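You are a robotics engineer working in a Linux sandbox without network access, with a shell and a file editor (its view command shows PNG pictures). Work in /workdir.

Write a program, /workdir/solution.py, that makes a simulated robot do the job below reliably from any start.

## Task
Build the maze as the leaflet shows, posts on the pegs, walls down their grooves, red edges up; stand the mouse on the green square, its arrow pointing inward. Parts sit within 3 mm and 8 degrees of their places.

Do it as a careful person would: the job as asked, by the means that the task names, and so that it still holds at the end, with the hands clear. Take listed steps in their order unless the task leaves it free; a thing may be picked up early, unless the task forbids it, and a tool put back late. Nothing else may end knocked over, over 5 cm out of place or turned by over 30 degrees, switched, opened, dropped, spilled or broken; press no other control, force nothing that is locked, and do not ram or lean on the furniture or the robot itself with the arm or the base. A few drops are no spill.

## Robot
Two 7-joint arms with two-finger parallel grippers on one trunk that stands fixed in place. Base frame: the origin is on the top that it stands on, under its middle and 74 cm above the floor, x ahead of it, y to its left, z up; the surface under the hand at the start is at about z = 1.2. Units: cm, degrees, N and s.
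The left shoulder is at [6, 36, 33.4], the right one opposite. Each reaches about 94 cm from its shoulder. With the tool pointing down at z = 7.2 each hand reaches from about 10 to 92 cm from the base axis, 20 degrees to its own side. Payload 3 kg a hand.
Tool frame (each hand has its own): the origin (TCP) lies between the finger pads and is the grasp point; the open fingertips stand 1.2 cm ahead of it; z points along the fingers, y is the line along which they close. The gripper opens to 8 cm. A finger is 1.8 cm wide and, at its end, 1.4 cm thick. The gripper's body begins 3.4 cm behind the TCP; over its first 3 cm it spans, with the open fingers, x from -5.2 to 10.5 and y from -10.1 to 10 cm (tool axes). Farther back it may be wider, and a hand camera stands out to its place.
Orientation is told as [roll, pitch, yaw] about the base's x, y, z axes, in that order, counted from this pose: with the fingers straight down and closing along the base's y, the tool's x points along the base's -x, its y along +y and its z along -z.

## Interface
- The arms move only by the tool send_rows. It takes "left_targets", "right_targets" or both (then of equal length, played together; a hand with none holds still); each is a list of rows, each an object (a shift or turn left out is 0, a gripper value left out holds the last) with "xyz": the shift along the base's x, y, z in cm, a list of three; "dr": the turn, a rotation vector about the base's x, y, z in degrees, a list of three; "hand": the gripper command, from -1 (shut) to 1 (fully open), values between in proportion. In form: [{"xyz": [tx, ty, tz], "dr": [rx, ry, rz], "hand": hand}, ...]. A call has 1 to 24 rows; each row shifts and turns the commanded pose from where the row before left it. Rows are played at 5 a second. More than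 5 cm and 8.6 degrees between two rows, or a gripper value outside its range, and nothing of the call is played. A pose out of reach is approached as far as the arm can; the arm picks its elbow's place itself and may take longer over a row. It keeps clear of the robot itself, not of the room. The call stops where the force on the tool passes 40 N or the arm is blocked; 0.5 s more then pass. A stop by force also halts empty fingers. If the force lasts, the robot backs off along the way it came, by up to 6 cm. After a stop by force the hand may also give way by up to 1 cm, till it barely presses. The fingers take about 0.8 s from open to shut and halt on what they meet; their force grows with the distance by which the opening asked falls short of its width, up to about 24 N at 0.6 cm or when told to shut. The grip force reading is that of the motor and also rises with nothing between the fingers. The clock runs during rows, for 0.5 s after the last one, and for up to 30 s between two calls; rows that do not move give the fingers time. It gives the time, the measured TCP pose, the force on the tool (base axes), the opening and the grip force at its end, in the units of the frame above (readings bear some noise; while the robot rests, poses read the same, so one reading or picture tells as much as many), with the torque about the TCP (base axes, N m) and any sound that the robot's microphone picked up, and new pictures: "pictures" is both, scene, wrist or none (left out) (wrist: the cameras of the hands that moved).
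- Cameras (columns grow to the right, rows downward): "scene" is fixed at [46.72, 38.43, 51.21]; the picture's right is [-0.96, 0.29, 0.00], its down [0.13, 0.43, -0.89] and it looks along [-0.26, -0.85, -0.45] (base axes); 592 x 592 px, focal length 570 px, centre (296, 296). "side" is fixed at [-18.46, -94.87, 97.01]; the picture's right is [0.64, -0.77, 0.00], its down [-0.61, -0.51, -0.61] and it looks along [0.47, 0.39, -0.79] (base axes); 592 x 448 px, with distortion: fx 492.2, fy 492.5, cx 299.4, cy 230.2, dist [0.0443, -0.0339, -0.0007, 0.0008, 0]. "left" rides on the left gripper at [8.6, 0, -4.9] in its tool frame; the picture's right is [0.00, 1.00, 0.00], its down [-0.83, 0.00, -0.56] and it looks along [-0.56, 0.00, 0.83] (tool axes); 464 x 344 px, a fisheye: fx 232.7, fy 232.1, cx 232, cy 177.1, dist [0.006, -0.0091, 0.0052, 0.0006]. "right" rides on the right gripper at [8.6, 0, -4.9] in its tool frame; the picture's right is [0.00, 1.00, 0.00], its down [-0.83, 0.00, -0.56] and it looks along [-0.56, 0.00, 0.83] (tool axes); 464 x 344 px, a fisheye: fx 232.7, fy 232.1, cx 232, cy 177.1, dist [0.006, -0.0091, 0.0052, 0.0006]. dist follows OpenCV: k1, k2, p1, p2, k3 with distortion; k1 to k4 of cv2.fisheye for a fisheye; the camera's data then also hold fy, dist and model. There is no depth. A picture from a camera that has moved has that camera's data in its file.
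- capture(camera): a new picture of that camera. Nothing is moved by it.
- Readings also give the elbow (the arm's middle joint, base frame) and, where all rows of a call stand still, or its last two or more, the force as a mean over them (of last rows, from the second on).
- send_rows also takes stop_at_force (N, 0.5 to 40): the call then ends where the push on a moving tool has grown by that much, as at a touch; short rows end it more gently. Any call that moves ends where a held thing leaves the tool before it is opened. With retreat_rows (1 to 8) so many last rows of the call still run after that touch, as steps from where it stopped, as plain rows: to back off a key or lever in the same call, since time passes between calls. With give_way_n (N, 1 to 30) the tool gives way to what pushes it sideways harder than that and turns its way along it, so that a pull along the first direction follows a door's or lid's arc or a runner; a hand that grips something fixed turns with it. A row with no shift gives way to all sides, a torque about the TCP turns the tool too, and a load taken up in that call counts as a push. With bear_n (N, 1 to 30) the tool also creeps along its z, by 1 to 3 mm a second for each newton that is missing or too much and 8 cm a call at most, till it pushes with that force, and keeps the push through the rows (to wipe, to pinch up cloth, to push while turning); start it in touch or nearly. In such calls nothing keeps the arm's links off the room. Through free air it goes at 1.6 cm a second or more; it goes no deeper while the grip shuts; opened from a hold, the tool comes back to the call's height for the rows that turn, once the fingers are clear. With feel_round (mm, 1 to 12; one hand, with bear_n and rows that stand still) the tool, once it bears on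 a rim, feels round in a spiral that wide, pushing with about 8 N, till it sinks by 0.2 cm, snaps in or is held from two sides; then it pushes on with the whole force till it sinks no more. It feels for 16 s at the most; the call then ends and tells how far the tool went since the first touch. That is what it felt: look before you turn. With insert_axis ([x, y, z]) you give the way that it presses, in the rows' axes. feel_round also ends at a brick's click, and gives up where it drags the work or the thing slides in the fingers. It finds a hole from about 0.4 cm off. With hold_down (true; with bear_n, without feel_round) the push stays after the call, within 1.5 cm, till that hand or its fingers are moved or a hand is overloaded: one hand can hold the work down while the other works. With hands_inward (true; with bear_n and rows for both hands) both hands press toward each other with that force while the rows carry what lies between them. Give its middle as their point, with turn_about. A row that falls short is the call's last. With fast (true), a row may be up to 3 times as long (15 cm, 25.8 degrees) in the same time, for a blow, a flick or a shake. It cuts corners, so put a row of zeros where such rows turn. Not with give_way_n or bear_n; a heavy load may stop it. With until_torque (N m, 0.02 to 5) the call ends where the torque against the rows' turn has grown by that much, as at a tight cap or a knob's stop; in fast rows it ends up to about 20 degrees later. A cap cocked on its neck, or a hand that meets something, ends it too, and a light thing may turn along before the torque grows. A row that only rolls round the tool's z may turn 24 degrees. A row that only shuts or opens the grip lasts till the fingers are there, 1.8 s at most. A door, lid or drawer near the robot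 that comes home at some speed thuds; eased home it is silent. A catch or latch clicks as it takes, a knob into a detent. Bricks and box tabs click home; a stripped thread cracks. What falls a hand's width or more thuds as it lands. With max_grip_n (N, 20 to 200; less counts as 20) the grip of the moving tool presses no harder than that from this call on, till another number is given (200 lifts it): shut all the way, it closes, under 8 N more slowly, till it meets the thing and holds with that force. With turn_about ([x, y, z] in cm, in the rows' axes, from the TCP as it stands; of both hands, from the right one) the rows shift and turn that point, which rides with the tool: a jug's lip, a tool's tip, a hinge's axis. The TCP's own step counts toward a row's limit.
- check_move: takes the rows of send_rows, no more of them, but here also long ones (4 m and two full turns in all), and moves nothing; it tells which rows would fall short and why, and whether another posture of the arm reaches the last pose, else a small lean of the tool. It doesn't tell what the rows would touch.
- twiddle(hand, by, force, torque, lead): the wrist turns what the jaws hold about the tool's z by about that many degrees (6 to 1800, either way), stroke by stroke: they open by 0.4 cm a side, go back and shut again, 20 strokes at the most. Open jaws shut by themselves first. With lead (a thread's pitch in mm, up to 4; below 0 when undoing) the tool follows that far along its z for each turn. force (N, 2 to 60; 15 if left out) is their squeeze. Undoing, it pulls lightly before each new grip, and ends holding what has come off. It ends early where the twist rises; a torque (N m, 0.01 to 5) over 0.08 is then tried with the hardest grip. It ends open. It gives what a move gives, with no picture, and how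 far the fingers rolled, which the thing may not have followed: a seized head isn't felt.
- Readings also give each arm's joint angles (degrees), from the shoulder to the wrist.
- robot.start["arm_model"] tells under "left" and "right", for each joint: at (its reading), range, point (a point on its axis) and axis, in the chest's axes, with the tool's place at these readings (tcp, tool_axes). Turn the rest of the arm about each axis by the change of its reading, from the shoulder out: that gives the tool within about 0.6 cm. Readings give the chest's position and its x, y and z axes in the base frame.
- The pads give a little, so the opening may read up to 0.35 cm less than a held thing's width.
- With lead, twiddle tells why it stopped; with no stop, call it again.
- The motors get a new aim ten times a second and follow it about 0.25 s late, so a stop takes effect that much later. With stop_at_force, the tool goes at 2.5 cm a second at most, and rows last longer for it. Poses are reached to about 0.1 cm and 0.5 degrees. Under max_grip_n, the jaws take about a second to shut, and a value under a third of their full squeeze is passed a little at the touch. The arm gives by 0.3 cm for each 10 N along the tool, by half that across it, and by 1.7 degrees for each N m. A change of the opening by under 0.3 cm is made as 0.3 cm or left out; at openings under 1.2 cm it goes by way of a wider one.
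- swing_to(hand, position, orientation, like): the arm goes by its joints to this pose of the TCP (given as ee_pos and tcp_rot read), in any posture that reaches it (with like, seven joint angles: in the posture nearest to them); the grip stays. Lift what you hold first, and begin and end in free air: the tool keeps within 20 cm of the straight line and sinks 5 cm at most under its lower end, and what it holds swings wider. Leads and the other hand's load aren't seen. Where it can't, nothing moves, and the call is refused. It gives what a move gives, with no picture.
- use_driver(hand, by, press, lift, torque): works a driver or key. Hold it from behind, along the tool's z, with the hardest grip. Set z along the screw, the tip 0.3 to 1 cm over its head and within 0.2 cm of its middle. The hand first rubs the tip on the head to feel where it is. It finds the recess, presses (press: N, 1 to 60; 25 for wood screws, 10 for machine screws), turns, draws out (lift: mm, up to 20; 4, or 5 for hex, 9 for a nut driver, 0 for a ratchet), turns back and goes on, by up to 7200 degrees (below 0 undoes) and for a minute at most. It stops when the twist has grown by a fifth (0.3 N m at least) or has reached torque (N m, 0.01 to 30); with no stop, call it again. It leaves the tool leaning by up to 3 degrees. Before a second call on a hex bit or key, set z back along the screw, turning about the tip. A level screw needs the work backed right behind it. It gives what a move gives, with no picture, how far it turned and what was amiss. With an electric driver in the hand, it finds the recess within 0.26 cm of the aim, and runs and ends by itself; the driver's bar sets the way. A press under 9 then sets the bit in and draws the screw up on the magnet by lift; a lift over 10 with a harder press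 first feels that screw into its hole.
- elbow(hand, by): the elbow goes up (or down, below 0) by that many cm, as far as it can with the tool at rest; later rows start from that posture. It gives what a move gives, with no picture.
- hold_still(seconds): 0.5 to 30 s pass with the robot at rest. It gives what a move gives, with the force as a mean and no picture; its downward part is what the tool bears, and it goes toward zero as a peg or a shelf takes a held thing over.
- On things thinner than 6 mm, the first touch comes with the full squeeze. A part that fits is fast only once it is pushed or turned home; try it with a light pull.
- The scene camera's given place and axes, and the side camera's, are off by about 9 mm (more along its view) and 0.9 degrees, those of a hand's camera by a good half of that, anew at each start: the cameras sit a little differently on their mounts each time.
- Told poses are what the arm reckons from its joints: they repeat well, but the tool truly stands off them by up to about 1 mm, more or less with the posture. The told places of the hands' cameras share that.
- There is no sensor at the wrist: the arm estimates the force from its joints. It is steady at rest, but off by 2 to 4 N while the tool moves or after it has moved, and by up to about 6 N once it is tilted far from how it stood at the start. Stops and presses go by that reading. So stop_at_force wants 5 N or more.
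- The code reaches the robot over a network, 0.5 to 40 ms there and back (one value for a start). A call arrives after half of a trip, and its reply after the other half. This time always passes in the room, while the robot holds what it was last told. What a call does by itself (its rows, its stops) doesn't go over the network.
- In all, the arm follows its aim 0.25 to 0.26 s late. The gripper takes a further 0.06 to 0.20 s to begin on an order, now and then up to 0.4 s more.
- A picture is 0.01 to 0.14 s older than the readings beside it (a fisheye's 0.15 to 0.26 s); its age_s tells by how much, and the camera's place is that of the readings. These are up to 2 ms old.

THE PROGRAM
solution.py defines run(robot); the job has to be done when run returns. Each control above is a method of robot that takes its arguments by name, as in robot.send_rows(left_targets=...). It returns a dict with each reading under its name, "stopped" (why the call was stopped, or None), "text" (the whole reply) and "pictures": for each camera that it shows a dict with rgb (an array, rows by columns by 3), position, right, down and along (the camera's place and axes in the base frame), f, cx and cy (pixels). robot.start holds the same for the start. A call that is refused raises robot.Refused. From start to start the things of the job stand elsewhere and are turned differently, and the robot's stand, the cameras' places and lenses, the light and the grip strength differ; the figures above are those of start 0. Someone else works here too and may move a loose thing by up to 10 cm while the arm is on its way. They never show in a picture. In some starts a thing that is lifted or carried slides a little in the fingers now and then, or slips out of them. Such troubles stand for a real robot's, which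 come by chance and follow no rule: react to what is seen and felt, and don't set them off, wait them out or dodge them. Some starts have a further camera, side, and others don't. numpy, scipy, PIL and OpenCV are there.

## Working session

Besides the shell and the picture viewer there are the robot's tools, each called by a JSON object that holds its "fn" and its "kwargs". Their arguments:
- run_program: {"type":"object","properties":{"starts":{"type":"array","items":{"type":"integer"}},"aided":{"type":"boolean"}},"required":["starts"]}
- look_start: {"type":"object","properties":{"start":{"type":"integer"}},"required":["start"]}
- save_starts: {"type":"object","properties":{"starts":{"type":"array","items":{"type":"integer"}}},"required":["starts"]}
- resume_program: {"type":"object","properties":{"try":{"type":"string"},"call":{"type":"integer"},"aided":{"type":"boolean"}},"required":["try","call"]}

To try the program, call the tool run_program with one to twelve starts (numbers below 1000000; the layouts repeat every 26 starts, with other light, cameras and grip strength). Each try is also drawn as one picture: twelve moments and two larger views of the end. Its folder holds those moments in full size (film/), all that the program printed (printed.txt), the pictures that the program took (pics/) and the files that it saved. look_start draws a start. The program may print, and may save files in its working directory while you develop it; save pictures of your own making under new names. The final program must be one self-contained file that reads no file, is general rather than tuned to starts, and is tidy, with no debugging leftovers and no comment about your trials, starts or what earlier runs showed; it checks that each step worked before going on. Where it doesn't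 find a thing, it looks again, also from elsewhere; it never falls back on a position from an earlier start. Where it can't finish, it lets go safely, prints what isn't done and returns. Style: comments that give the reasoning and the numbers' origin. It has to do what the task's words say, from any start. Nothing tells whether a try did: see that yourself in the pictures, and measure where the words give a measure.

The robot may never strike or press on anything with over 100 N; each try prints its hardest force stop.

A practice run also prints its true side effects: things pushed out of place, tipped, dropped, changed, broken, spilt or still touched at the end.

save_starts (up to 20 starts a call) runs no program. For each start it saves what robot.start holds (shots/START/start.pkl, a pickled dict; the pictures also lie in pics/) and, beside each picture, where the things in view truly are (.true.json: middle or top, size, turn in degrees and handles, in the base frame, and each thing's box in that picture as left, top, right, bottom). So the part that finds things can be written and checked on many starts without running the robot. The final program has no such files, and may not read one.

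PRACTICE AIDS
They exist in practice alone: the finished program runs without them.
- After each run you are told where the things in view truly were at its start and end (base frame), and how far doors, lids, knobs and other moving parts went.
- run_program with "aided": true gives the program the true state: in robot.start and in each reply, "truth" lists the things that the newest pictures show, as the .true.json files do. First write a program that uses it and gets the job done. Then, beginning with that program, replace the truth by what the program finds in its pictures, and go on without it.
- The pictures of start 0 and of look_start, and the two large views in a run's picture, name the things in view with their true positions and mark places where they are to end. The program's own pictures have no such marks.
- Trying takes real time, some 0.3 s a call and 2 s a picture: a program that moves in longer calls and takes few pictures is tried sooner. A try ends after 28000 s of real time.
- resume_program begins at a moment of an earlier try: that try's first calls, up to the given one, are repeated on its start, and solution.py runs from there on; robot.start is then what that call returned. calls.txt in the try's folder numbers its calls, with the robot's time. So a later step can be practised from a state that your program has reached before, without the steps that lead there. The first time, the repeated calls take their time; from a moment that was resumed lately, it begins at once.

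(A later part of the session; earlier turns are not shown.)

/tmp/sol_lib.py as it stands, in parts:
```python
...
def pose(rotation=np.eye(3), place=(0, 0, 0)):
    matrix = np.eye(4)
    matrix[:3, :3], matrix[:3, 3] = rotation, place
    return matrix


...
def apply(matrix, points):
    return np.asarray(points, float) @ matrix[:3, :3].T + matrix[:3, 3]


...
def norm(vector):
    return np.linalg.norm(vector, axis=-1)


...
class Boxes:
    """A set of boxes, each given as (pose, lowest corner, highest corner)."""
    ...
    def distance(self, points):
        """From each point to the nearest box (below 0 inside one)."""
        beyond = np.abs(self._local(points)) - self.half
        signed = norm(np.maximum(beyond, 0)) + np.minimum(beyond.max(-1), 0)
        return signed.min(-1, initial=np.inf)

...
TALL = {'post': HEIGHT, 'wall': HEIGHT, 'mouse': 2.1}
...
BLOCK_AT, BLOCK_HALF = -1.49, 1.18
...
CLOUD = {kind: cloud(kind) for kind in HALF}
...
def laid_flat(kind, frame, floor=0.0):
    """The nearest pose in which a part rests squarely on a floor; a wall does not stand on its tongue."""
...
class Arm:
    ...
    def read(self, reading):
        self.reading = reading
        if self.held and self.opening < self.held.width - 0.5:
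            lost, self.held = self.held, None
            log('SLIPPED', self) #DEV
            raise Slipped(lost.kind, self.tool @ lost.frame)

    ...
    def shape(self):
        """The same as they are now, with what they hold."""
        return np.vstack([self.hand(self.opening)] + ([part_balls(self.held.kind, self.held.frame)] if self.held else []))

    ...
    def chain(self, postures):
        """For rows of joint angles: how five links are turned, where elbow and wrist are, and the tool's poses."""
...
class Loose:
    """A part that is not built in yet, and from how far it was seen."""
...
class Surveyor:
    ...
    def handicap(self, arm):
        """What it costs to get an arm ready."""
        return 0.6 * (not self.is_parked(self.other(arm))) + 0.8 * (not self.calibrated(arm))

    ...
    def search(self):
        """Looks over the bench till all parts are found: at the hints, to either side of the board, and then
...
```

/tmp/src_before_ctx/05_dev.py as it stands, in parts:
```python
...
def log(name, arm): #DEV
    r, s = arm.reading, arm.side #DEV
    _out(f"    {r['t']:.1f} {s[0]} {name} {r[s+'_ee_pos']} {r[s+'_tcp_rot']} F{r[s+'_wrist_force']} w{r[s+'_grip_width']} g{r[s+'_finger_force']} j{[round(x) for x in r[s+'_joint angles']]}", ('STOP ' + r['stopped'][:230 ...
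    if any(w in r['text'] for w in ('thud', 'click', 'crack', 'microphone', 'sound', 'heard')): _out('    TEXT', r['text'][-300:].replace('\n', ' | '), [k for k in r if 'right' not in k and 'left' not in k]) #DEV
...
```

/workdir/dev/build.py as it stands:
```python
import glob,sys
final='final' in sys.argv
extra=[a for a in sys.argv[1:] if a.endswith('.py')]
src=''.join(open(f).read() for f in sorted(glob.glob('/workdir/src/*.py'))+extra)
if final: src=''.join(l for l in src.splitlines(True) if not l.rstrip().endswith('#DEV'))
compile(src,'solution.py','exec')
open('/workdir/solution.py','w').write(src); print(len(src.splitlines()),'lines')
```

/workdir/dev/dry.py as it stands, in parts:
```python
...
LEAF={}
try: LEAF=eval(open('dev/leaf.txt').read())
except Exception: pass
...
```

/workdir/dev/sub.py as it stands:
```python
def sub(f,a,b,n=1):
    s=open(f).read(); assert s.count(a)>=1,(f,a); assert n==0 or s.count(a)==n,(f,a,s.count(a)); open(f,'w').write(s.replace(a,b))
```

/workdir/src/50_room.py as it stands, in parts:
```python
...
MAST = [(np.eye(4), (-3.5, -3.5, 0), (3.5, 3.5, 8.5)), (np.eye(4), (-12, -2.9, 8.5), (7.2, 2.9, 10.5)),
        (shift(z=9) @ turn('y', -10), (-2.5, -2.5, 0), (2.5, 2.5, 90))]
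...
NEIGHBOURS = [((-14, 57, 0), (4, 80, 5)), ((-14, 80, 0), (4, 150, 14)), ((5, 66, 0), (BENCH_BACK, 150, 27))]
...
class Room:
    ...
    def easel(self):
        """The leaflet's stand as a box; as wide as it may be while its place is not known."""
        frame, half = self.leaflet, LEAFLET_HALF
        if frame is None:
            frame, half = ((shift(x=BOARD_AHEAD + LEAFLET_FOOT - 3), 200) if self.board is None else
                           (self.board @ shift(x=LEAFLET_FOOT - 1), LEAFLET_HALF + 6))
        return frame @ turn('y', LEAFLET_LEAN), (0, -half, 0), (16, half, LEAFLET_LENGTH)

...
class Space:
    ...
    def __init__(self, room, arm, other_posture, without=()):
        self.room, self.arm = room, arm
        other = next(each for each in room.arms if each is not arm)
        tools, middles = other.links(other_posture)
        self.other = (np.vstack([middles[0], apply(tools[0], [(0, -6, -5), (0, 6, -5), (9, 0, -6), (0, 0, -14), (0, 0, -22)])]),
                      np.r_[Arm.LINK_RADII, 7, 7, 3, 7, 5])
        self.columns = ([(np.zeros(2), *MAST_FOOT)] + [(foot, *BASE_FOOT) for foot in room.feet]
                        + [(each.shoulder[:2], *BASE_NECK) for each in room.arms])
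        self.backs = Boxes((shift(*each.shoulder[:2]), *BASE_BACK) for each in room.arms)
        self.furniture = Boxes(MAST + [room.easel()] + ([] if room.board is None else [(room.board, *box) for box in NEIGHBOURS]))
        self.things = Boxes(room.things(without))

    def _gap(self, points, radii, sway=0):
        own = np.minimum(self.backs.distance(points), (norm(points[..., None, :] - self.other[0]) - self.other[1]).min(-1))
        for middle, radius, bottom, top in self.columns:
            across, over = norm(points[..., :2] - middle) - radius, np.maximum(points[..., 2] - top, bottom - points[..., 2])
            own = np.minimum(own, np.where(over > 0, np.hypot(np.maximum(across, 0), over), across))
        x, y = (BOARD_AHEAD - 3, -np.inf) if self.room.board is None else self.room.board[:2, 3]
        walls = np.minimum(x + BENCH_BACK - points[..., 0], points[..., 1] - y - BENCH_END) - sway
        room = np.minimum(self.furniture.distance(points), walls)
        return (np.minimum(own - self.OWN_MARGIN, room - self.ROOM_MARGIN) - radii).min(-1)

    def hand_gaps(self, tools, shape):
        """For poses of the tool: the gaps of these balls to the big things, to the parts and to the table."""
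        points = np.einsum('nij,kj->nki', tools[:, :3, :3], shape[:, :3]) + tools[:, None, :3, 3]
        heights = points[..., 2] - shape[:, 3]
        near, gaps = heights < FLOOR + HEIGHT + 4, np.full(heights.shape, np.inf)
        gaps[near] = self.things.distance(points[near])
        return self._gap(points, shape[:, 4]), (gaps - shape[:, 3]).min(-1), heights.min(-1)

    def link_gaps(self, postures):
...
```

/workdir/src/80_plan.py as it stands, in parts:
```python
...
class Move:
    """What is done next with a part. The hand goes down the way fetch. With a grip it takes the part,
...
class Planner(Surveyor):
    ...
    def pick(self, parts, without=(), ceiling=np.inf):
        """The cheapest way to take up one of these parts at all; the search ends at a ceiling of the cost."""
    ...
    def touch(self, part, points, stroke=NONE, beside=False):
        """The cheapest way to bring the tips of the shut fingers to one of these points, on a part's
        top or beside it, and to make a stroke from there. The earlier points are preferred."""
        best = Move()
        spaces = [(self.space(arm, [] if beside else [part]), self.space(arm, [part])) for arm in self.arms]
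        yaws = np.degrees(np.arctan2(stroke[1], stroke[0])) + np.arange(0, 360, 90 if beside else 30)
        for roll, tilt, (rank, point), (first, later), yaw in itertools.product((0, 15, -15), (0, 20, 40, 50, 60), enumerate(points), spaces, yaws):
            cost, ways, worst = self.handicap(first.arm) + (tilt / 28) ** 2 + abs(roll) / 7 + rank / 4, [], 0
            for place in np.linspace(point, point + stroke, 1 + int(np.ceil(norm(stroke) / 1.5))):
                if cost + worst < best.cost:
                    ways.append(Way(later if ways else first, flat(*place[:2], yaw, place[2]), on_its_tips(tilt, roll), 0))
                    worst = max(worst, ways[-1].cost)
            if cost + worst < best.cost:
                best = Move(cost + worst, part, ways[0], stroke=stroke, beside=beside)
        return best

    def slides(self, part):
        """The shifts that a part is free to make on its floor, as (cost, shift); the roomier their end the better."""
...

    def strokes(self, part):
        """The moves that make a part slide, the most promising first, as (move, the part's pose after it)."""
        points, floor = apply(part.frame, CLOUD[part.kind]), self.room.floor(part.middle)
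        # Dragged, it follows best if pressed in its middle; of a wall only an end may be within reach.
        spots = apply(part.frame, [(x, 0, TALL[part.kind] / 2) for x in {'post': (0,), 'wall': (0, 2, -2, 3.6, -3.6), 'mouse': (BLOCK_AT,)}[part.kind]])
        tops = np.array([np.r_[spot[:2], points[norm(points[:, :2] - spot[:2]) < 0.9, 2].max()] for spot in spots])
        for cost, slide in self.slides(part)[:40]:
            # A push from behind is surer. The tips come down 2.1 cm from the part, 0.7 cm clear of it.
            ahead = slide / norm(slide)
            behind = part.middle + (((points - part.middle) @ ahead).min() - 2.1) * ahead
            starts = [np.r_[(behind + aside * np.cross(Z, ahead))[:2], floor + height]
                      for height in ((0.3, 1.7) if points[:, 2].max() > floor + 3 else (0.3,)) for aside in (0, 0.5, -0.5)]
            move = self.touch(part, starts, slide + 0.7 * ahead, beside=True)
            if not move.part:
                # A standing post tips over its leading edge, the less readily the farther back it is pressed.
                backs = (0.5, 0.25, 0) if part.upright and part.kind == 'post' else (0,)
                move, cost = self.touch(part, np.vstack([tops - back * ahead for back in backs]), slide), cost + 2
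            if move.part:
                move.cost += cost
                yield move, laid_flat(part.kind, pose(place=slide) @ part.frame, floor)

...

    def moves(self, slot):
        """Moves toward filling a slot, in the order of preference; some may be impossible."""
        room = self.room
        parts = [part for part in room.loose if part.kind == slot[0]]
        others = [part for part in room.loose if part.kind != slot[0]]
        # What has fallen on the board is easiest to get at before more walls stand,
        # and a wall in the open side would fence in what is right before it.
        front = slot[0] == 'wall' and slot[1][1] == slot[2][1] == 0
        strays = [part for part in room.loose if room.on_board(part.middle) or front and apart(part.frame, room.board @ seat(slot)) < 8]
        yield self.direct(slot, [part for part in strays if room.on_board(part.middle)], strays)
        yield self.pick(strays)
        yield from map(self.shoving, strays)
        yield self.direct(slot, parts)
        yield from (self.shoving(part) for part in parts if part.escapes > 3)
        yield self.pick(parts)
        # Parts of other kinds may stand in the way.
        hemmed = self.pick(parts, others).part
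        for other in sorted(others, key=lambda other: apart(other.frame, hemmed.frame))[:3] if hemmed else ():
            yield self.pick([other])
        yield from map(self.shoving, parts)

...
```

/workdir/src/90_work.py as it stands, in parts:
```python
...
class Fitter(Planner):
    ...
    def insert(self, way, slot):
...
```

View /tmp/o.png

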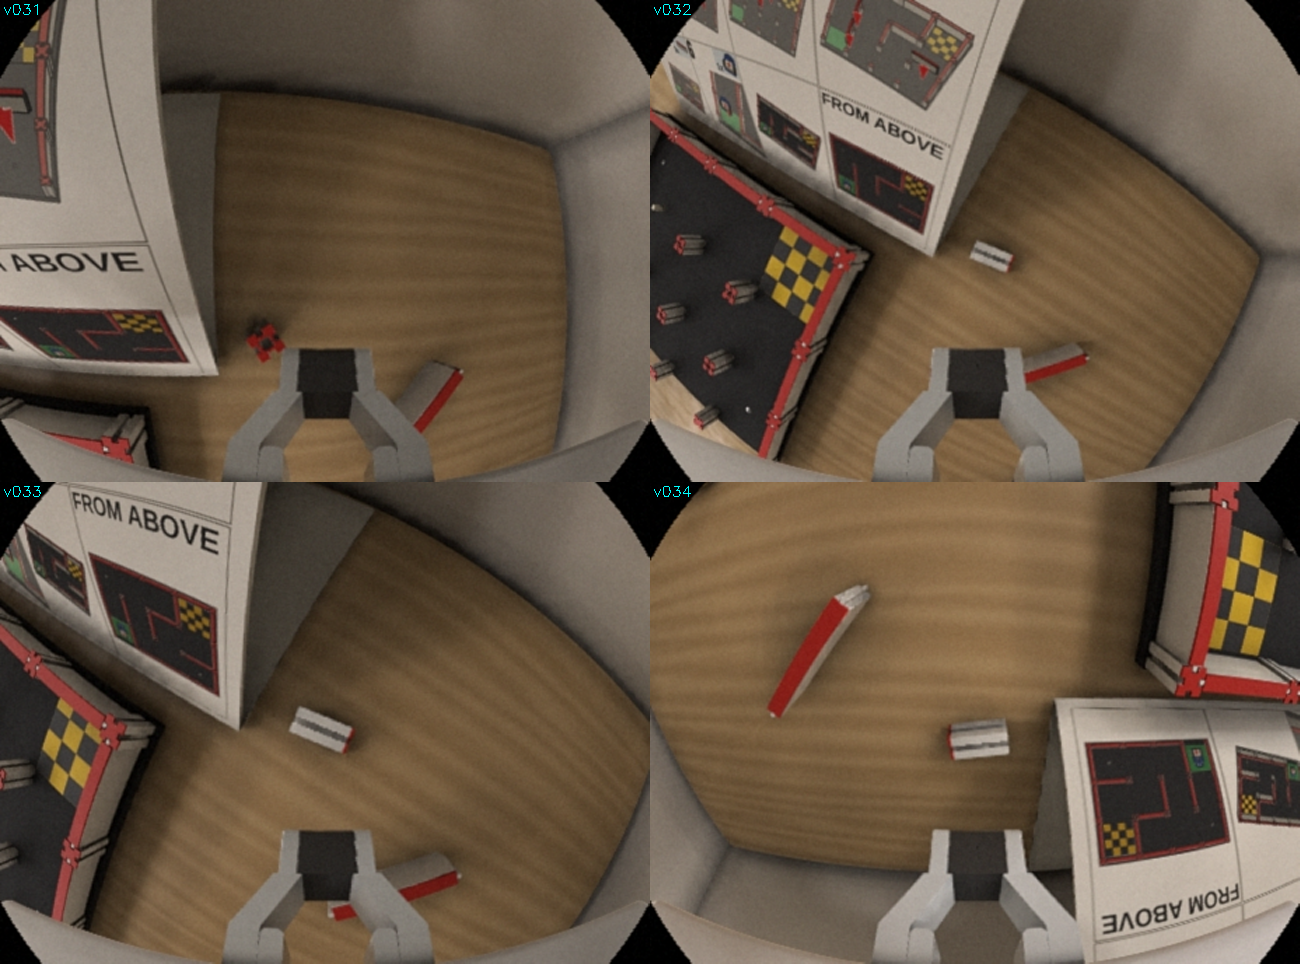

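```bash
cd /workdir && python - <<'EOF'
import sys,glob,re; sys.path.insert(0,'dev')
from sub import sub
L={}
for f in sorted(glob.glob('runs/03[4589]_start*/log.txt')):
    s=int(re.search(r'start(\d+)',f).group(1))
    m=[l for l in open(f) if '# leaflet' in l]
    if m:
        v=[float(x) for x in re.search(r'\[(.*)\]',m[-1]).group(1).split()]
        L.setdefault(s%26,[]).append((v[0],v[1],v[5]))
for k in sorted(L): print(k,L[k])
open('dev/leaf.txt','w').write(repr({k:v[-1] for k,v in L.items()}))
sub('src/50_room.py', "    def _gap(self, points, radii, sway=0):", "    def _gap(self, points, radii, sway=0, ease=0):")
sub('src/50_room.py', "        room = np.minimum(self.furniture.distance(points), walls)\n", "        room = np.minimum(np.minimum(self.furniture.distance(points), walls), self.easel.distance(points) + ease)\n")
sub('src/50_room.py', "        self.furniture = Boxes(MAST + [room.easel()] + ([] if room.board is None else [(room.board, *box) for box in NEIGHBOURS]))\n",
 "        self.furniture = Boxes(MAST + ([] if room.board is None else [(room.board, *box) for box in NEIGHBOURS]))\n        self.easel = Boxes([room.easel()])\n")
sub('src/50_room.py', "        return self._gap(points, shape[:, 4]), (gaps - shape[:, 3]).min(-1), heights.min(-1)\n",
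"""        # The fingers go slowly and stop at a touch, so they may pass the leaflet at 0.4 cm.
        ease = (shape[:, 4] - shape[:, 3] + self.ROOM_MARGIN - 0.4) * (shape[:, 2] > -3)
        return self._gap(points, shape[:, 4], ease=ease), (gaps - shape[:, 3]).min(-1), heights.min(-1)
""")
EOF
export OMP_NUM_THREADS=1; timeout 400 python dev/dry.py 13 | cut -c1-200;  n=$(grep -n "DRAG" runs/039_start198/log.txt | head -1 | cut -d: -f1); sed -n "$((n)),$((n+75))p" runs/039_start198/log.txt | grep -v "seen\|sight b" | cut -c1-210
```

```text
0 [(18.14, 0.09, -0.6)]
1 [(18.63, -2.03, 0.64)]
2 [(17.61, -0.15, -0.02), (17.72, -0.15, -0.23), (17.71, -0.18, -0.09)]
3 [(17.93, -6.23, -0.96)]
4 [(17.69, -0.22, 0.1)]
5 [(18.5, -0.54, -0.43), (18.43, -0.54, -0.31)]
6 [(18.27, 2.5, -0.43), (18.32, 2.49, -0.34), (18.28, 2.5, -0.42), (18.31, 2.47, -0.28)]
7 [(17.68, -0.16, -0.12)]
8 [(17.67, -0.14, -0.02)]
9 [(18.53, -2.1, 0.59)]
10 [(17.62, -0.21, 0.24)]
11 [(18.75, -1.01, 0.16), (18.7, -1.02, 0.21)]
12 [(17.99, 1.56, -0.52)]
13 [(18.13, -4.34, 0.55), (18.09, -4.3, 0.52), (18.12, -4.33, 0.64)]
14 [(18.38, 1.01, 0.92), (18.31, 1.0, 1.01), (18.38, 1.02, 0.9), (18.3, 1.05, 0.83)]
15 [(17.66, -0.21, 0.18)]
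16 [(17.68, 0.13, 0.06), (17.81, 0.13, 0.19), (17.64, 0.15, -0.08), (17.74, 0.14, 0.2)]
17 [(17.72, 0.18, 0.05), (17.72, 0.15, 0.19)]
18 [(18.42, -1.7, 0.97), (18.45, -1.64, 0.93)]
19 [(18.54, -4.04, 0.41), (18.62, -4.01, 0.38), (18.64, -4.03, 0.5), (18.58, -4.02, 0.36)]
20 [(17.65, -0.12, -0.16)]
21 [(18.07, 1.43, -0.41)]
22 [(17.84, -1.99, -0.27)]
23 [(17.8, 0.15, 0.1), (17.79, 0.15, 0.21), (17.74, 0.15, 0.09)]
24 [(18.04, -3.24, 0.2)]
25 [(17.62, -0.14, -0.19)]
13 ('post', (2, 2)) right post [8.8 7.2] ([0.0, 0.0, 2.8], [0.0, 1.0, 0.0], -22, 7, -4) 3.2 relay [20. 21.]
13 ('post', (1, 2)) right post [ 56.8 -46.6] ([0.0, 0.0, 2.8], [0.0, 1.0, 0.0], 24, 0, -28) 3.4 relay [20. 21.]
13 ('wall', (3, 0), (4, 0)) right wall [10.6 14.1] ([3.9, 0.0, 3.0], [0.0, 1.0, 0.0], 60, 0, 0) 6.5 direct short 2.0
13 carries 18 cpu 55
  # PLAN ('wall', (2, 0), (3, 0)) left wall [16.9 35.   1.8] ('DRAG', array([ 6.1, 10.3,  0. ]), array([17.8, 37. ,  5. ,  0.4, 60. , -0.7])) 4.74 relay
    599.9 l rows [21.97, 2.1, 11.95] [0.1, 59.9, -89.4] F[-0.4, 1.2, 0.8] w0.0 g21.7 j[46, 31, 28, 119, -24, 96, 1] 
    602.9 l swing(1) [17.76, 36.98, 11.45] [0.1, 60.0, -0.8] F[0.8, 1.3, 0.4] w0.0 g21.2 j[49, 1, -51, 166, -2, 73, -1] 
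  # view v073 cpu 159
    606.7 l rows [17.78, 36.95, 5.85] [0.0, 60.0, -0.8] F[-2.6, 0.5, 3.3] w0.0 g21.1 j[46, 20, -40, 163, 14, 63, -14] 
  # gone wall [16.9 35.   1.8]
    609.0 l rows [17.79, 36.97, 4.99] [0.0, 60.0, -0.8] F[-0.9, 2.4, 1.5] w0.0 g21.6 j[46, 23, -38, 163, 16, 62, -16] STOP stopped in row 9 (left hand): the force on the tool changed by as much as was asked; th
    614.3 l rows [22.69, 45.17, 2.92] [0.0, 60.0, -0.8] F[-2.4, 0.0, 0.5] w0.0 g21.5 j[35, 35, -40, 152, 11, 62, -24] 
    615.8 l rows [24.05, 47.24, 2.23] [0.1, 59.9, -0.9] F[-3.1, -0.3, 0.4] w0.0 g21.3 j[32, 38, -40, 148, 10, 62, -26] 
    617.3 l rows [24.01, 47.25, 9.25] [0.0, 59.9, -0.8] F[-0.5, 0.5, -0.9] w0.0 g22.2 j[39, 23, -52, 152, 0, 71, -21] 
    620.0 l swing(1) [21.32, 34.99, 21.08] [-0.6, 34.3, -0.2] F[0.4, 0.2, -1.4] w0.0 g21.9 j[22, -43, -23, 172, -10, 83, 13] 
  # view v074 cpu 159
  # new wall [17.3 35.6  0. ] 84
  # search [17. 35.  2.] 30 missing 0 doubt 333.0
  # PLAN ('wall', (2, 0), (3, 0)) left wall [17.3 35.6  1.8] ([4.4, 0.0, 3.0], [0.0, 1.0, 0.0], 60, 0, -9) 5.4 relay
    634.4 l rows [21.35, 34.98, 21.08] [-0.7, 34.3, -0.3] F[0.4, 0.0, -1.3] w2.19 g0.0 j[22, -43, -23, 172, -10, 83, 13] 
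    636.6 l swing(1) [18.87, 43.69, 9.52] [-0.1, 59.9, 75.4] F[0.0, 0.0, 0.5] w2.19 g0.0 j[-7, 9, -43, 164, 26, 71, -1] 
  # view v075 cpu 171
  # again [ 0.  0. -0.  0. -0. -0.] 1.0
  # check_move: left hand would fall short: row 1 (row 1: the arm would meet the robot's body; short by 1.1 cm and 0.0 degrees; no clear posture reaches the last pose from here; it does with the tool turned by 
  # FAULT the wall cannot be taken as planned
  # PLAN ('wall', (2, 0), (3, 0)) left wall [17.3 35.8  1.8] ([4.4, 0.0, 3.0], [0.0, 1.0, 0.0], 60, 0, -9) 8.33 relay
    651.1 l rows [18.86, 43.67, 9.5] [0.0, 59.8, 75.2] F[0.2, 0.5, 0.5] w2.19 g0.0 j[-7, 9, -43, 164, 26, 71, -1] 
    651.9 l swing(2) [18.87, 43.83, 9.48] [0.0, 59.9, 75.2] F[1.2, -0.1, 0.2] w2.19 g0.0 j[-7, 9, -43, 164, 26, 71, -1] 
  # view v076 cpu 184
  # again [-0. -0. -0.  0. -0. -0.] 1.0
  # check_move: left hand would fall short: row 1 (row 1: the arm would meet the robot's body; short by 0.8 cm and 0.0 degrees; no clear posture reaches the last pose from here; it does with the tool turned by 
  # FAULT the wall cannot be taken as planned
  # PLAN ('wall', (2, 0), (3, 0)) left wall [17.3 35.7  1.8] ('DRAG', array([ 5.7, 10.6,  0. ]), array([ 18.1,  37.4,   5. ,  14.8,  58.7, -25.6])) 5.21 relay
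    684.2 l rows [18.87, 43.83, 9.48] [0.0, 59.8, 75.2] F[1.5, -0.1, 0.2] w0.0 g23.2 j[-7, 9, -43, 164, 26, 71, -1] 
    685.9 l swing(10) [32.39, 46.67, 13.12] [-6.6, 35.9, 16.6] F[-1.0, 1.3, -0.1] w0.0 g24.1 j[7, 0, -30, 152, 3, 64, -7] 
    687.8 l swing(28) [18.12, 37.42, 11.42] [0.2, 60.1, -28.4] F[-1.0, 0.2, 0.4] w0.0 g23.0 j[24, 0, -11, 168, -14, 72, -3] 
  # view v077 cpu 266
    689.6 l rows [18.01, 37.41, 11.12] [0.1, 60.1, -28.3] F[-0.2, -1.3, 0.5] w0.0 g23.2 j[24, 0, -11, 168, -14, 72, -3] 
  # FAULT the fingers met something on their way down
  # PLAN ('wall', (2, 0), (3, 0)) left wall [17.3 35.7  1.8] ('DRAG', array([ 5.7, 10.6,  0. ]), array([ 17.5,  31.9,   5. ,  14.8,  58.7, -25.6])) 5.85 relay
    720.3 l rows [18.01, 37.41, 11.12] [0.1, 60.1, -28.3] F[-0.2, -1.0, 0.5] w0.0 g23.7 j[24, 0, -11, 168, -14, 72, -3] 
    721.3 l swing(3) [17.51, 31.84, 11.51] [0.4, 60.0, -28.3] F[-1.6, 2.5, -0.8] w0.0 g23.9 j[30, 1, -5, 166, -4, 74, -1] 
  # view v078 cpu 349
    725.2 l rows [17.49, 31.85, 5.71] [-0.6, 60.0, -28.5] F[-2.9, -0.6, 1.5] w0.0 g23.6 j[29, 15, -4, 163, -2, 62, -2] 
  # gone wall [17.3 35.7  1.8]
    727.2 l rows [17.52, 31.87, 4.97] [-0.6, 59.9, -28.5] F[-1.5, 0.3, 1.5] w0.0 g23.3 j[32, 17, -6, 163, -1, 60, -2] STOP stopped in row 8 (left hand): the force on the tool changed by as much as was asked; th
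    732.6 l rows [21.91, 39.86, 3.51] [-0.7, 60.0, -28.5] F[-1.5, 0.4, 0.5] w0.0 g23.3 j[25, 22, -16, 158, -14, 58, -7] 
    734.3 l rows [23.22, 42.41, 2.74] [-0.7, 60.0, -28.5] F[-2.5, -0.3, -0.7] w0.0 g23.1 j[23, 25, -19, 156, -17, 57, -9] 
    735.8 l rows [23.2, 42.4, 9.29] [-0.6, 59.8, -28.5] F[-1.4, 0.7, -0.9] w0.0 g23.0 j[24, 10, -22, 160, -21, 69, -9] 
    738.1 l swing(1) [21.84, 35.75, 21.11] [-0.6, 34.2, -0.3] F[-0.9, 2.4, -0.2] w0.0 g23.5 j[15, -41, -18, 172, -8, 82, 9] 
  # view v079 cpu 349
  # new wall [17.9 37.4 -0. ] 84
  # search [17. 36.  2.] 30 missing 0 doubt 332.4
  # PLAN ('wall', (2, 0), (3, 0)) left wall [17.9 37.4  1.8] ([4.4, 0.0, 3.0], [0.0, 1.0, 0.0], 60, 0, -6) 5.53 relay
    753.9 l rows [21.82, 35.75, 21.07] [-0.6, 34.3, -0.3] F[-0.7, 1.7, -0.7] w2.1 g0.0 j[16, -41, -18, 172, -8, 82, 9] 
    756.0 l swing(0) [19.15, 45.59, 9.5] [-0.4, 60.1, 78.2] F[0.1, 0.7, -0.7] w2.1 g0.1 j[-15, 10, -39, 161, 26, 73, -1] 
  # view v080 cpu 363
  # again [ 0.  0. -0.  0. -0.  0.] 1.0
    758.1 l rows [18.71, 43.92, 6.21] [0.3, 60.1, 78.6] F[1.1, 2.8, -1.3] w2.1 g0.0 j[-15, 18, -34, 162, 34, 68, -7] 
    760.2 l rows [18.43, 41.97, 3.06] [0.3, 60.0, 78.6] F[-0.4, 0.9, -0.1] w2.1 g0.1 j[-16, 25, -28, 161, 42, 64, -13] 
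    761.3 l rows [18.43, 41.97, 3.06] [0.3, 60.0, 78.7] F[-0.5, 0.9, -0.1] w0.93 g30.0 j[-16, 25, -28, 161, 42, 64, -13] 
    763.1 l rows [19.13, 45.84, 9.5] [0.3, 60.0, 78.7] F[0.6, -0.9, -0.7] w0.93 g30.4 j[-16, 10, -39, 161, 26, 73, -1] 
  # PUT AWAY left wall
    768.8 l swing(0) [25.5, 45.67, 10.34] [2.8, 52.9, 51.2] F[-1.5, 2.1, -0.8] w0.93 g29.9 j[-17, 8, -17, 154, 13, 72, 4] 
    769.9 l swing(2) [35.74, 41.44, 16.92] [-15.6, 54.1, 42.4] F[-0.4, 1.7, -0.3] w0.93 g29.7 j[-6, 5, -22, 144, 29, 83, 4] 
    771.6 l swing(0) [47.63, 44.44, 9.49] [0.3, 60.0, 45.3] F[-1.9, 1.9, -0.1] w0.93 g30.1 j[-4, 37, -18, 109, 28, 96, 6] 
  # view v081 cpu 367
  # held [-0.   -0.09 -0.14  0.   -0.04  0.6 ] 0.76 0.94 
    775.4 l rows [47.58, 44.51, 4.59] [0.2, 59.9, 44.7] F[1.6, 1.8, 1.2] w0.93 g30.2 j[-5, 44, -17, 107, 29, 92, 4] 
    778.6 l rows [47.61, 44.52, 3.03] [0.2, 59.9, 44.7] F[-0.5, 0.0, 0.7] w0.93 g29.7 j[-5, 46, -17, 106, 29, 91, 4] STOP stopped in row 13 (left hand): the force on the tool changed by as much as was asked; th
  # set down [ 0.017  0.007 -0.103]
    780.0 l rows [47.62, 44.51, 3.03] [-0.3, 60.1, 43.9] F[-0.7, 0.7, 0.4] w1.62 g0.0 j[-5, 46, -16, 106, 29, 91, 4] 
    781.4 l rows [47.58, 44.51, 8.52] [-0.2, 60.0, 43.9] F[-0.8, 2.5, -0.4] w1.62 g0.1 j[-5, 39, -18, 109, 28, 95, 6] 
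    782.1 l rows [47.54, 44.5, 9.33] [-0.3, 60.1, 43.9] F[-0.1, 1.7, -0.3] w1.62 g0.1 j[-5, 38, -18, 109, 27, 96, 6] 
  # PLAN ('wall', (2, 0), (3, 0)) left wall [44.5 41.4  1.8] ([0.0, 0.0, 2.8], [0.0, 1.0, 0.0], 0, 0, 0) 0.42 direct short 0.0
```

```bash
cd /workdir && python - <<'EOF'
import sys; sys.path.insert(0,'dev')
from sub import sub
s=open('src/80_plan.py').read()
a=s.index("    def strokes(self, part):"); b=s.index("    def moves(self, slot):")
s=s[:a]+'''    def strokes(self, part, beside):
        """The pushes from beside a part, or else the drags by its top, the most promising first; as (move, the part's pose after it)."""
        points, floor = apply(part.frame, CLOUD[part.kind]), self.room.floor(part.middle)
        # Dragged, it follows best if pressed in its middle; of a wall only an end may be within reach.
        spots = apply(part.frame, [(x, 0, TALL[part.kind] / 2) for x in {'post': (0,), 'wall': (0, 2, -2, 3.6, -3.6), 'mouse': (BLOCK_AT,)}[part.kind]])
        tops = [np.r_[spot[:2], points[norm(points[:, :2] - spot[:2]) < 0.9, 2].max()] for spot in spots]
        for cost, slide in self.slides(part)[:40]:
            # For a push the tips come down 2.1 cm behind the part, 0.7 cm clear of it.
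            ahead = slide / norm(slide)
            behind = part.middle + (((points - part.middle) @ ahead).min() - 2.1) * ahead
            starts = [np.r_[(behind + aside * np.cross(Z, ahead))[:2], floor + height]
                      for height in ((0.3, 1.7) if points[:, 2].max() > floor + 3 else (0.3,)) for aside in (0, 0.5, -0.5)]
            move = self.touch(part, starts, slide + 0.7 * ahead, beside) if beside else self.touch(part, tops, slide)
            if move.part:
                move.cost += cost + 2 * (not beside)  # a push is surer
                yield move, laid_flat(part.kind, pose(place=slide) @ part.frame, floor)

    def shoving(self, part):
        """A stroke that gets a part out of a tight place: to where it can be taken, or else to where it has more room."""
        best = Move()
        for move, frame in itertools.chain(*(itertools.islice(self.strokes(part, beside), 6) for beside in (True, False))):
            if move.cost < best.cost:
                there = Loose(part.kind, frame)
                onward = self.pick([there], [part], min(best.cost - move.cost, 6 if there.upright else 16))
                move.cost += onward.cost if onward.part else 20
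                best = min(best, move, key=lambda each: each.cost)
        return best

'''+s[b:]
open('src/80_plan.py','w').write(s)
sub('src/80_plan.py', """            cost, ways, worst = self.handicap(first.arm) + (tilt / 28) ** 2 + abs(roll) / 7 + rank / 4, [], 0
""", """            # On a part's top, the edge of a tilted finger slips more readily than its flat end.
            cost, ways, worst = self.handicap(first.arm) + (tilt / (28 if beside else 22)) ** 2 + abs(roll) / 7 + rank / 4, [], 0
""")
EOF
export OMP_NUM_THREADS=1; (timeout 560 python dev/dry.py 19 2 22 > /tmp/dry1.txt 2>&1 &) ; timeout 560 python dev/dry.py 16 14 > /tmp/dry2.txt 2>&1; sleep 20; cut -c1-200 /tmp/dry1.txt /tmp/dry2.txt
```

```text
19 ('wall', (2, 0), (3, 0)) DRAG left wall [ 18.8 -31.9] [-0.7 12.   0. ] [ 19.5 -30.    5.1  -1.2  40.    3.4] 6.0
19 ('wall', (2, 0), (3, 0)) right wall [ 20.6 -68. ] ([3.9, 0.0, 3.0], [0.0, 1.0, 0.0], 60, 0, 0) 7.1 direct short 2.0
19 ('wall', (3, 0), (4, 0)) right wall [4.  6.9] ([3.9, 0.0, 3.0], [0.0, 1.0, 0.0], 60, 0, 0) 6.2 direct short 2.0
19 ('wall', (1, 0), (2, 0)) left wall [ 18.1 -19.9] ([0.0, 0.0, 2.8], [0.0, 1.0, 0.0], 0, 0, -3) 1.2 relay [40. 15.]
19 ('mouse', (0.5, 0.5)) right mouse [ 12.5 -59.1] ([-1.5, 0.0, 2.4], [-1.0, 0.0, 0.0], 12, 0, 0) 3.3 direct short 0.0
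19 carries 18 cpu 162
2 ('post', (2, 2)) left post [ 10.8 -22. ] ([0.0, 0.0, 2.8], [0.0, 1.0, 0.0], -22, 0, 0) 1.9 relay [32. 15.]
2 ('post', (1, 2)) left post [10.6 -3.2] ([0.0, 0.0, 3.0], [0.0, 1.0, 0.0], 60, 0, 0) 2.6 relay [36.  7.]
16 ('post', (2, 2)) left post [12.3 -3.7] ([0.0, 0.0, 2.9], [0.0, 1.0, 0.0], 48, 0, -10) 2.8 relay [32. 33.]
16 ('wall', (3, 0), (4, 0)) left wall [ 21.5 -29.4] ([3.0, 0.0, 2.8], [0.0, 1.0, 0.0], 24, 0, 0) 5.8 direct short 0.8
16 ('wall', (1, 0), (2, 0)) left wall [ 6.5 15.3] ([3.9, 0.0, 3.0], [0.0, 1.0, 0.0], 60, 0, 0) 6.7 direct short 2.0
16 ('wall', (2, 0), (3, 0)) PUSH left wall [16.8 35. ] [ 1.8 12.6  0. ] [ 16.9  27.6   3.4  -9.4  60.6 -15.1] 5.6
16 carries 18 cpu 164
14 ('post', (3, 2)) right post [ 11.  -25.2] ([0.0, 0.0, 3.0], [0.0, 1.0, 0.0], 60, 0, -31) 5.6 relay [ 40. -79.]
14 ('wall', (1, 0), (2, 0)) right wall [11.1  4.1] ([3.9, 0.0, 3.0], [0.0, 1.0, 0.0], 60, 0, 0) 7.6 direct short 2.0
14 ('mouse', (0.5, 0.5)) right mouse [ 15.8 -59.7] ([-1.5, 0.0, 2.4], [-1.0, 0.0, 0.0], -10, 0, 0) 4.0 direct short 0.0
14 carries 17 cpu 31
```

```bash
cd /workdir && pkill -f dry.py; python dev/build.py && python -m py_compile solution.py; python -c "print([s%26 for s in [1001,1004,1007,1014,1015,1017,1018,1021,1023,1026,1029,1039]])"; df -h /workdir | tail -1; du -sh runs
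```

```text
2350 lines
[13, 16, 19, 0, 1, 3, 4, 7, 9, 12, 15, 25]
/dev/vda        252G  7.7G   74G  10% /
6.1G	runs
```

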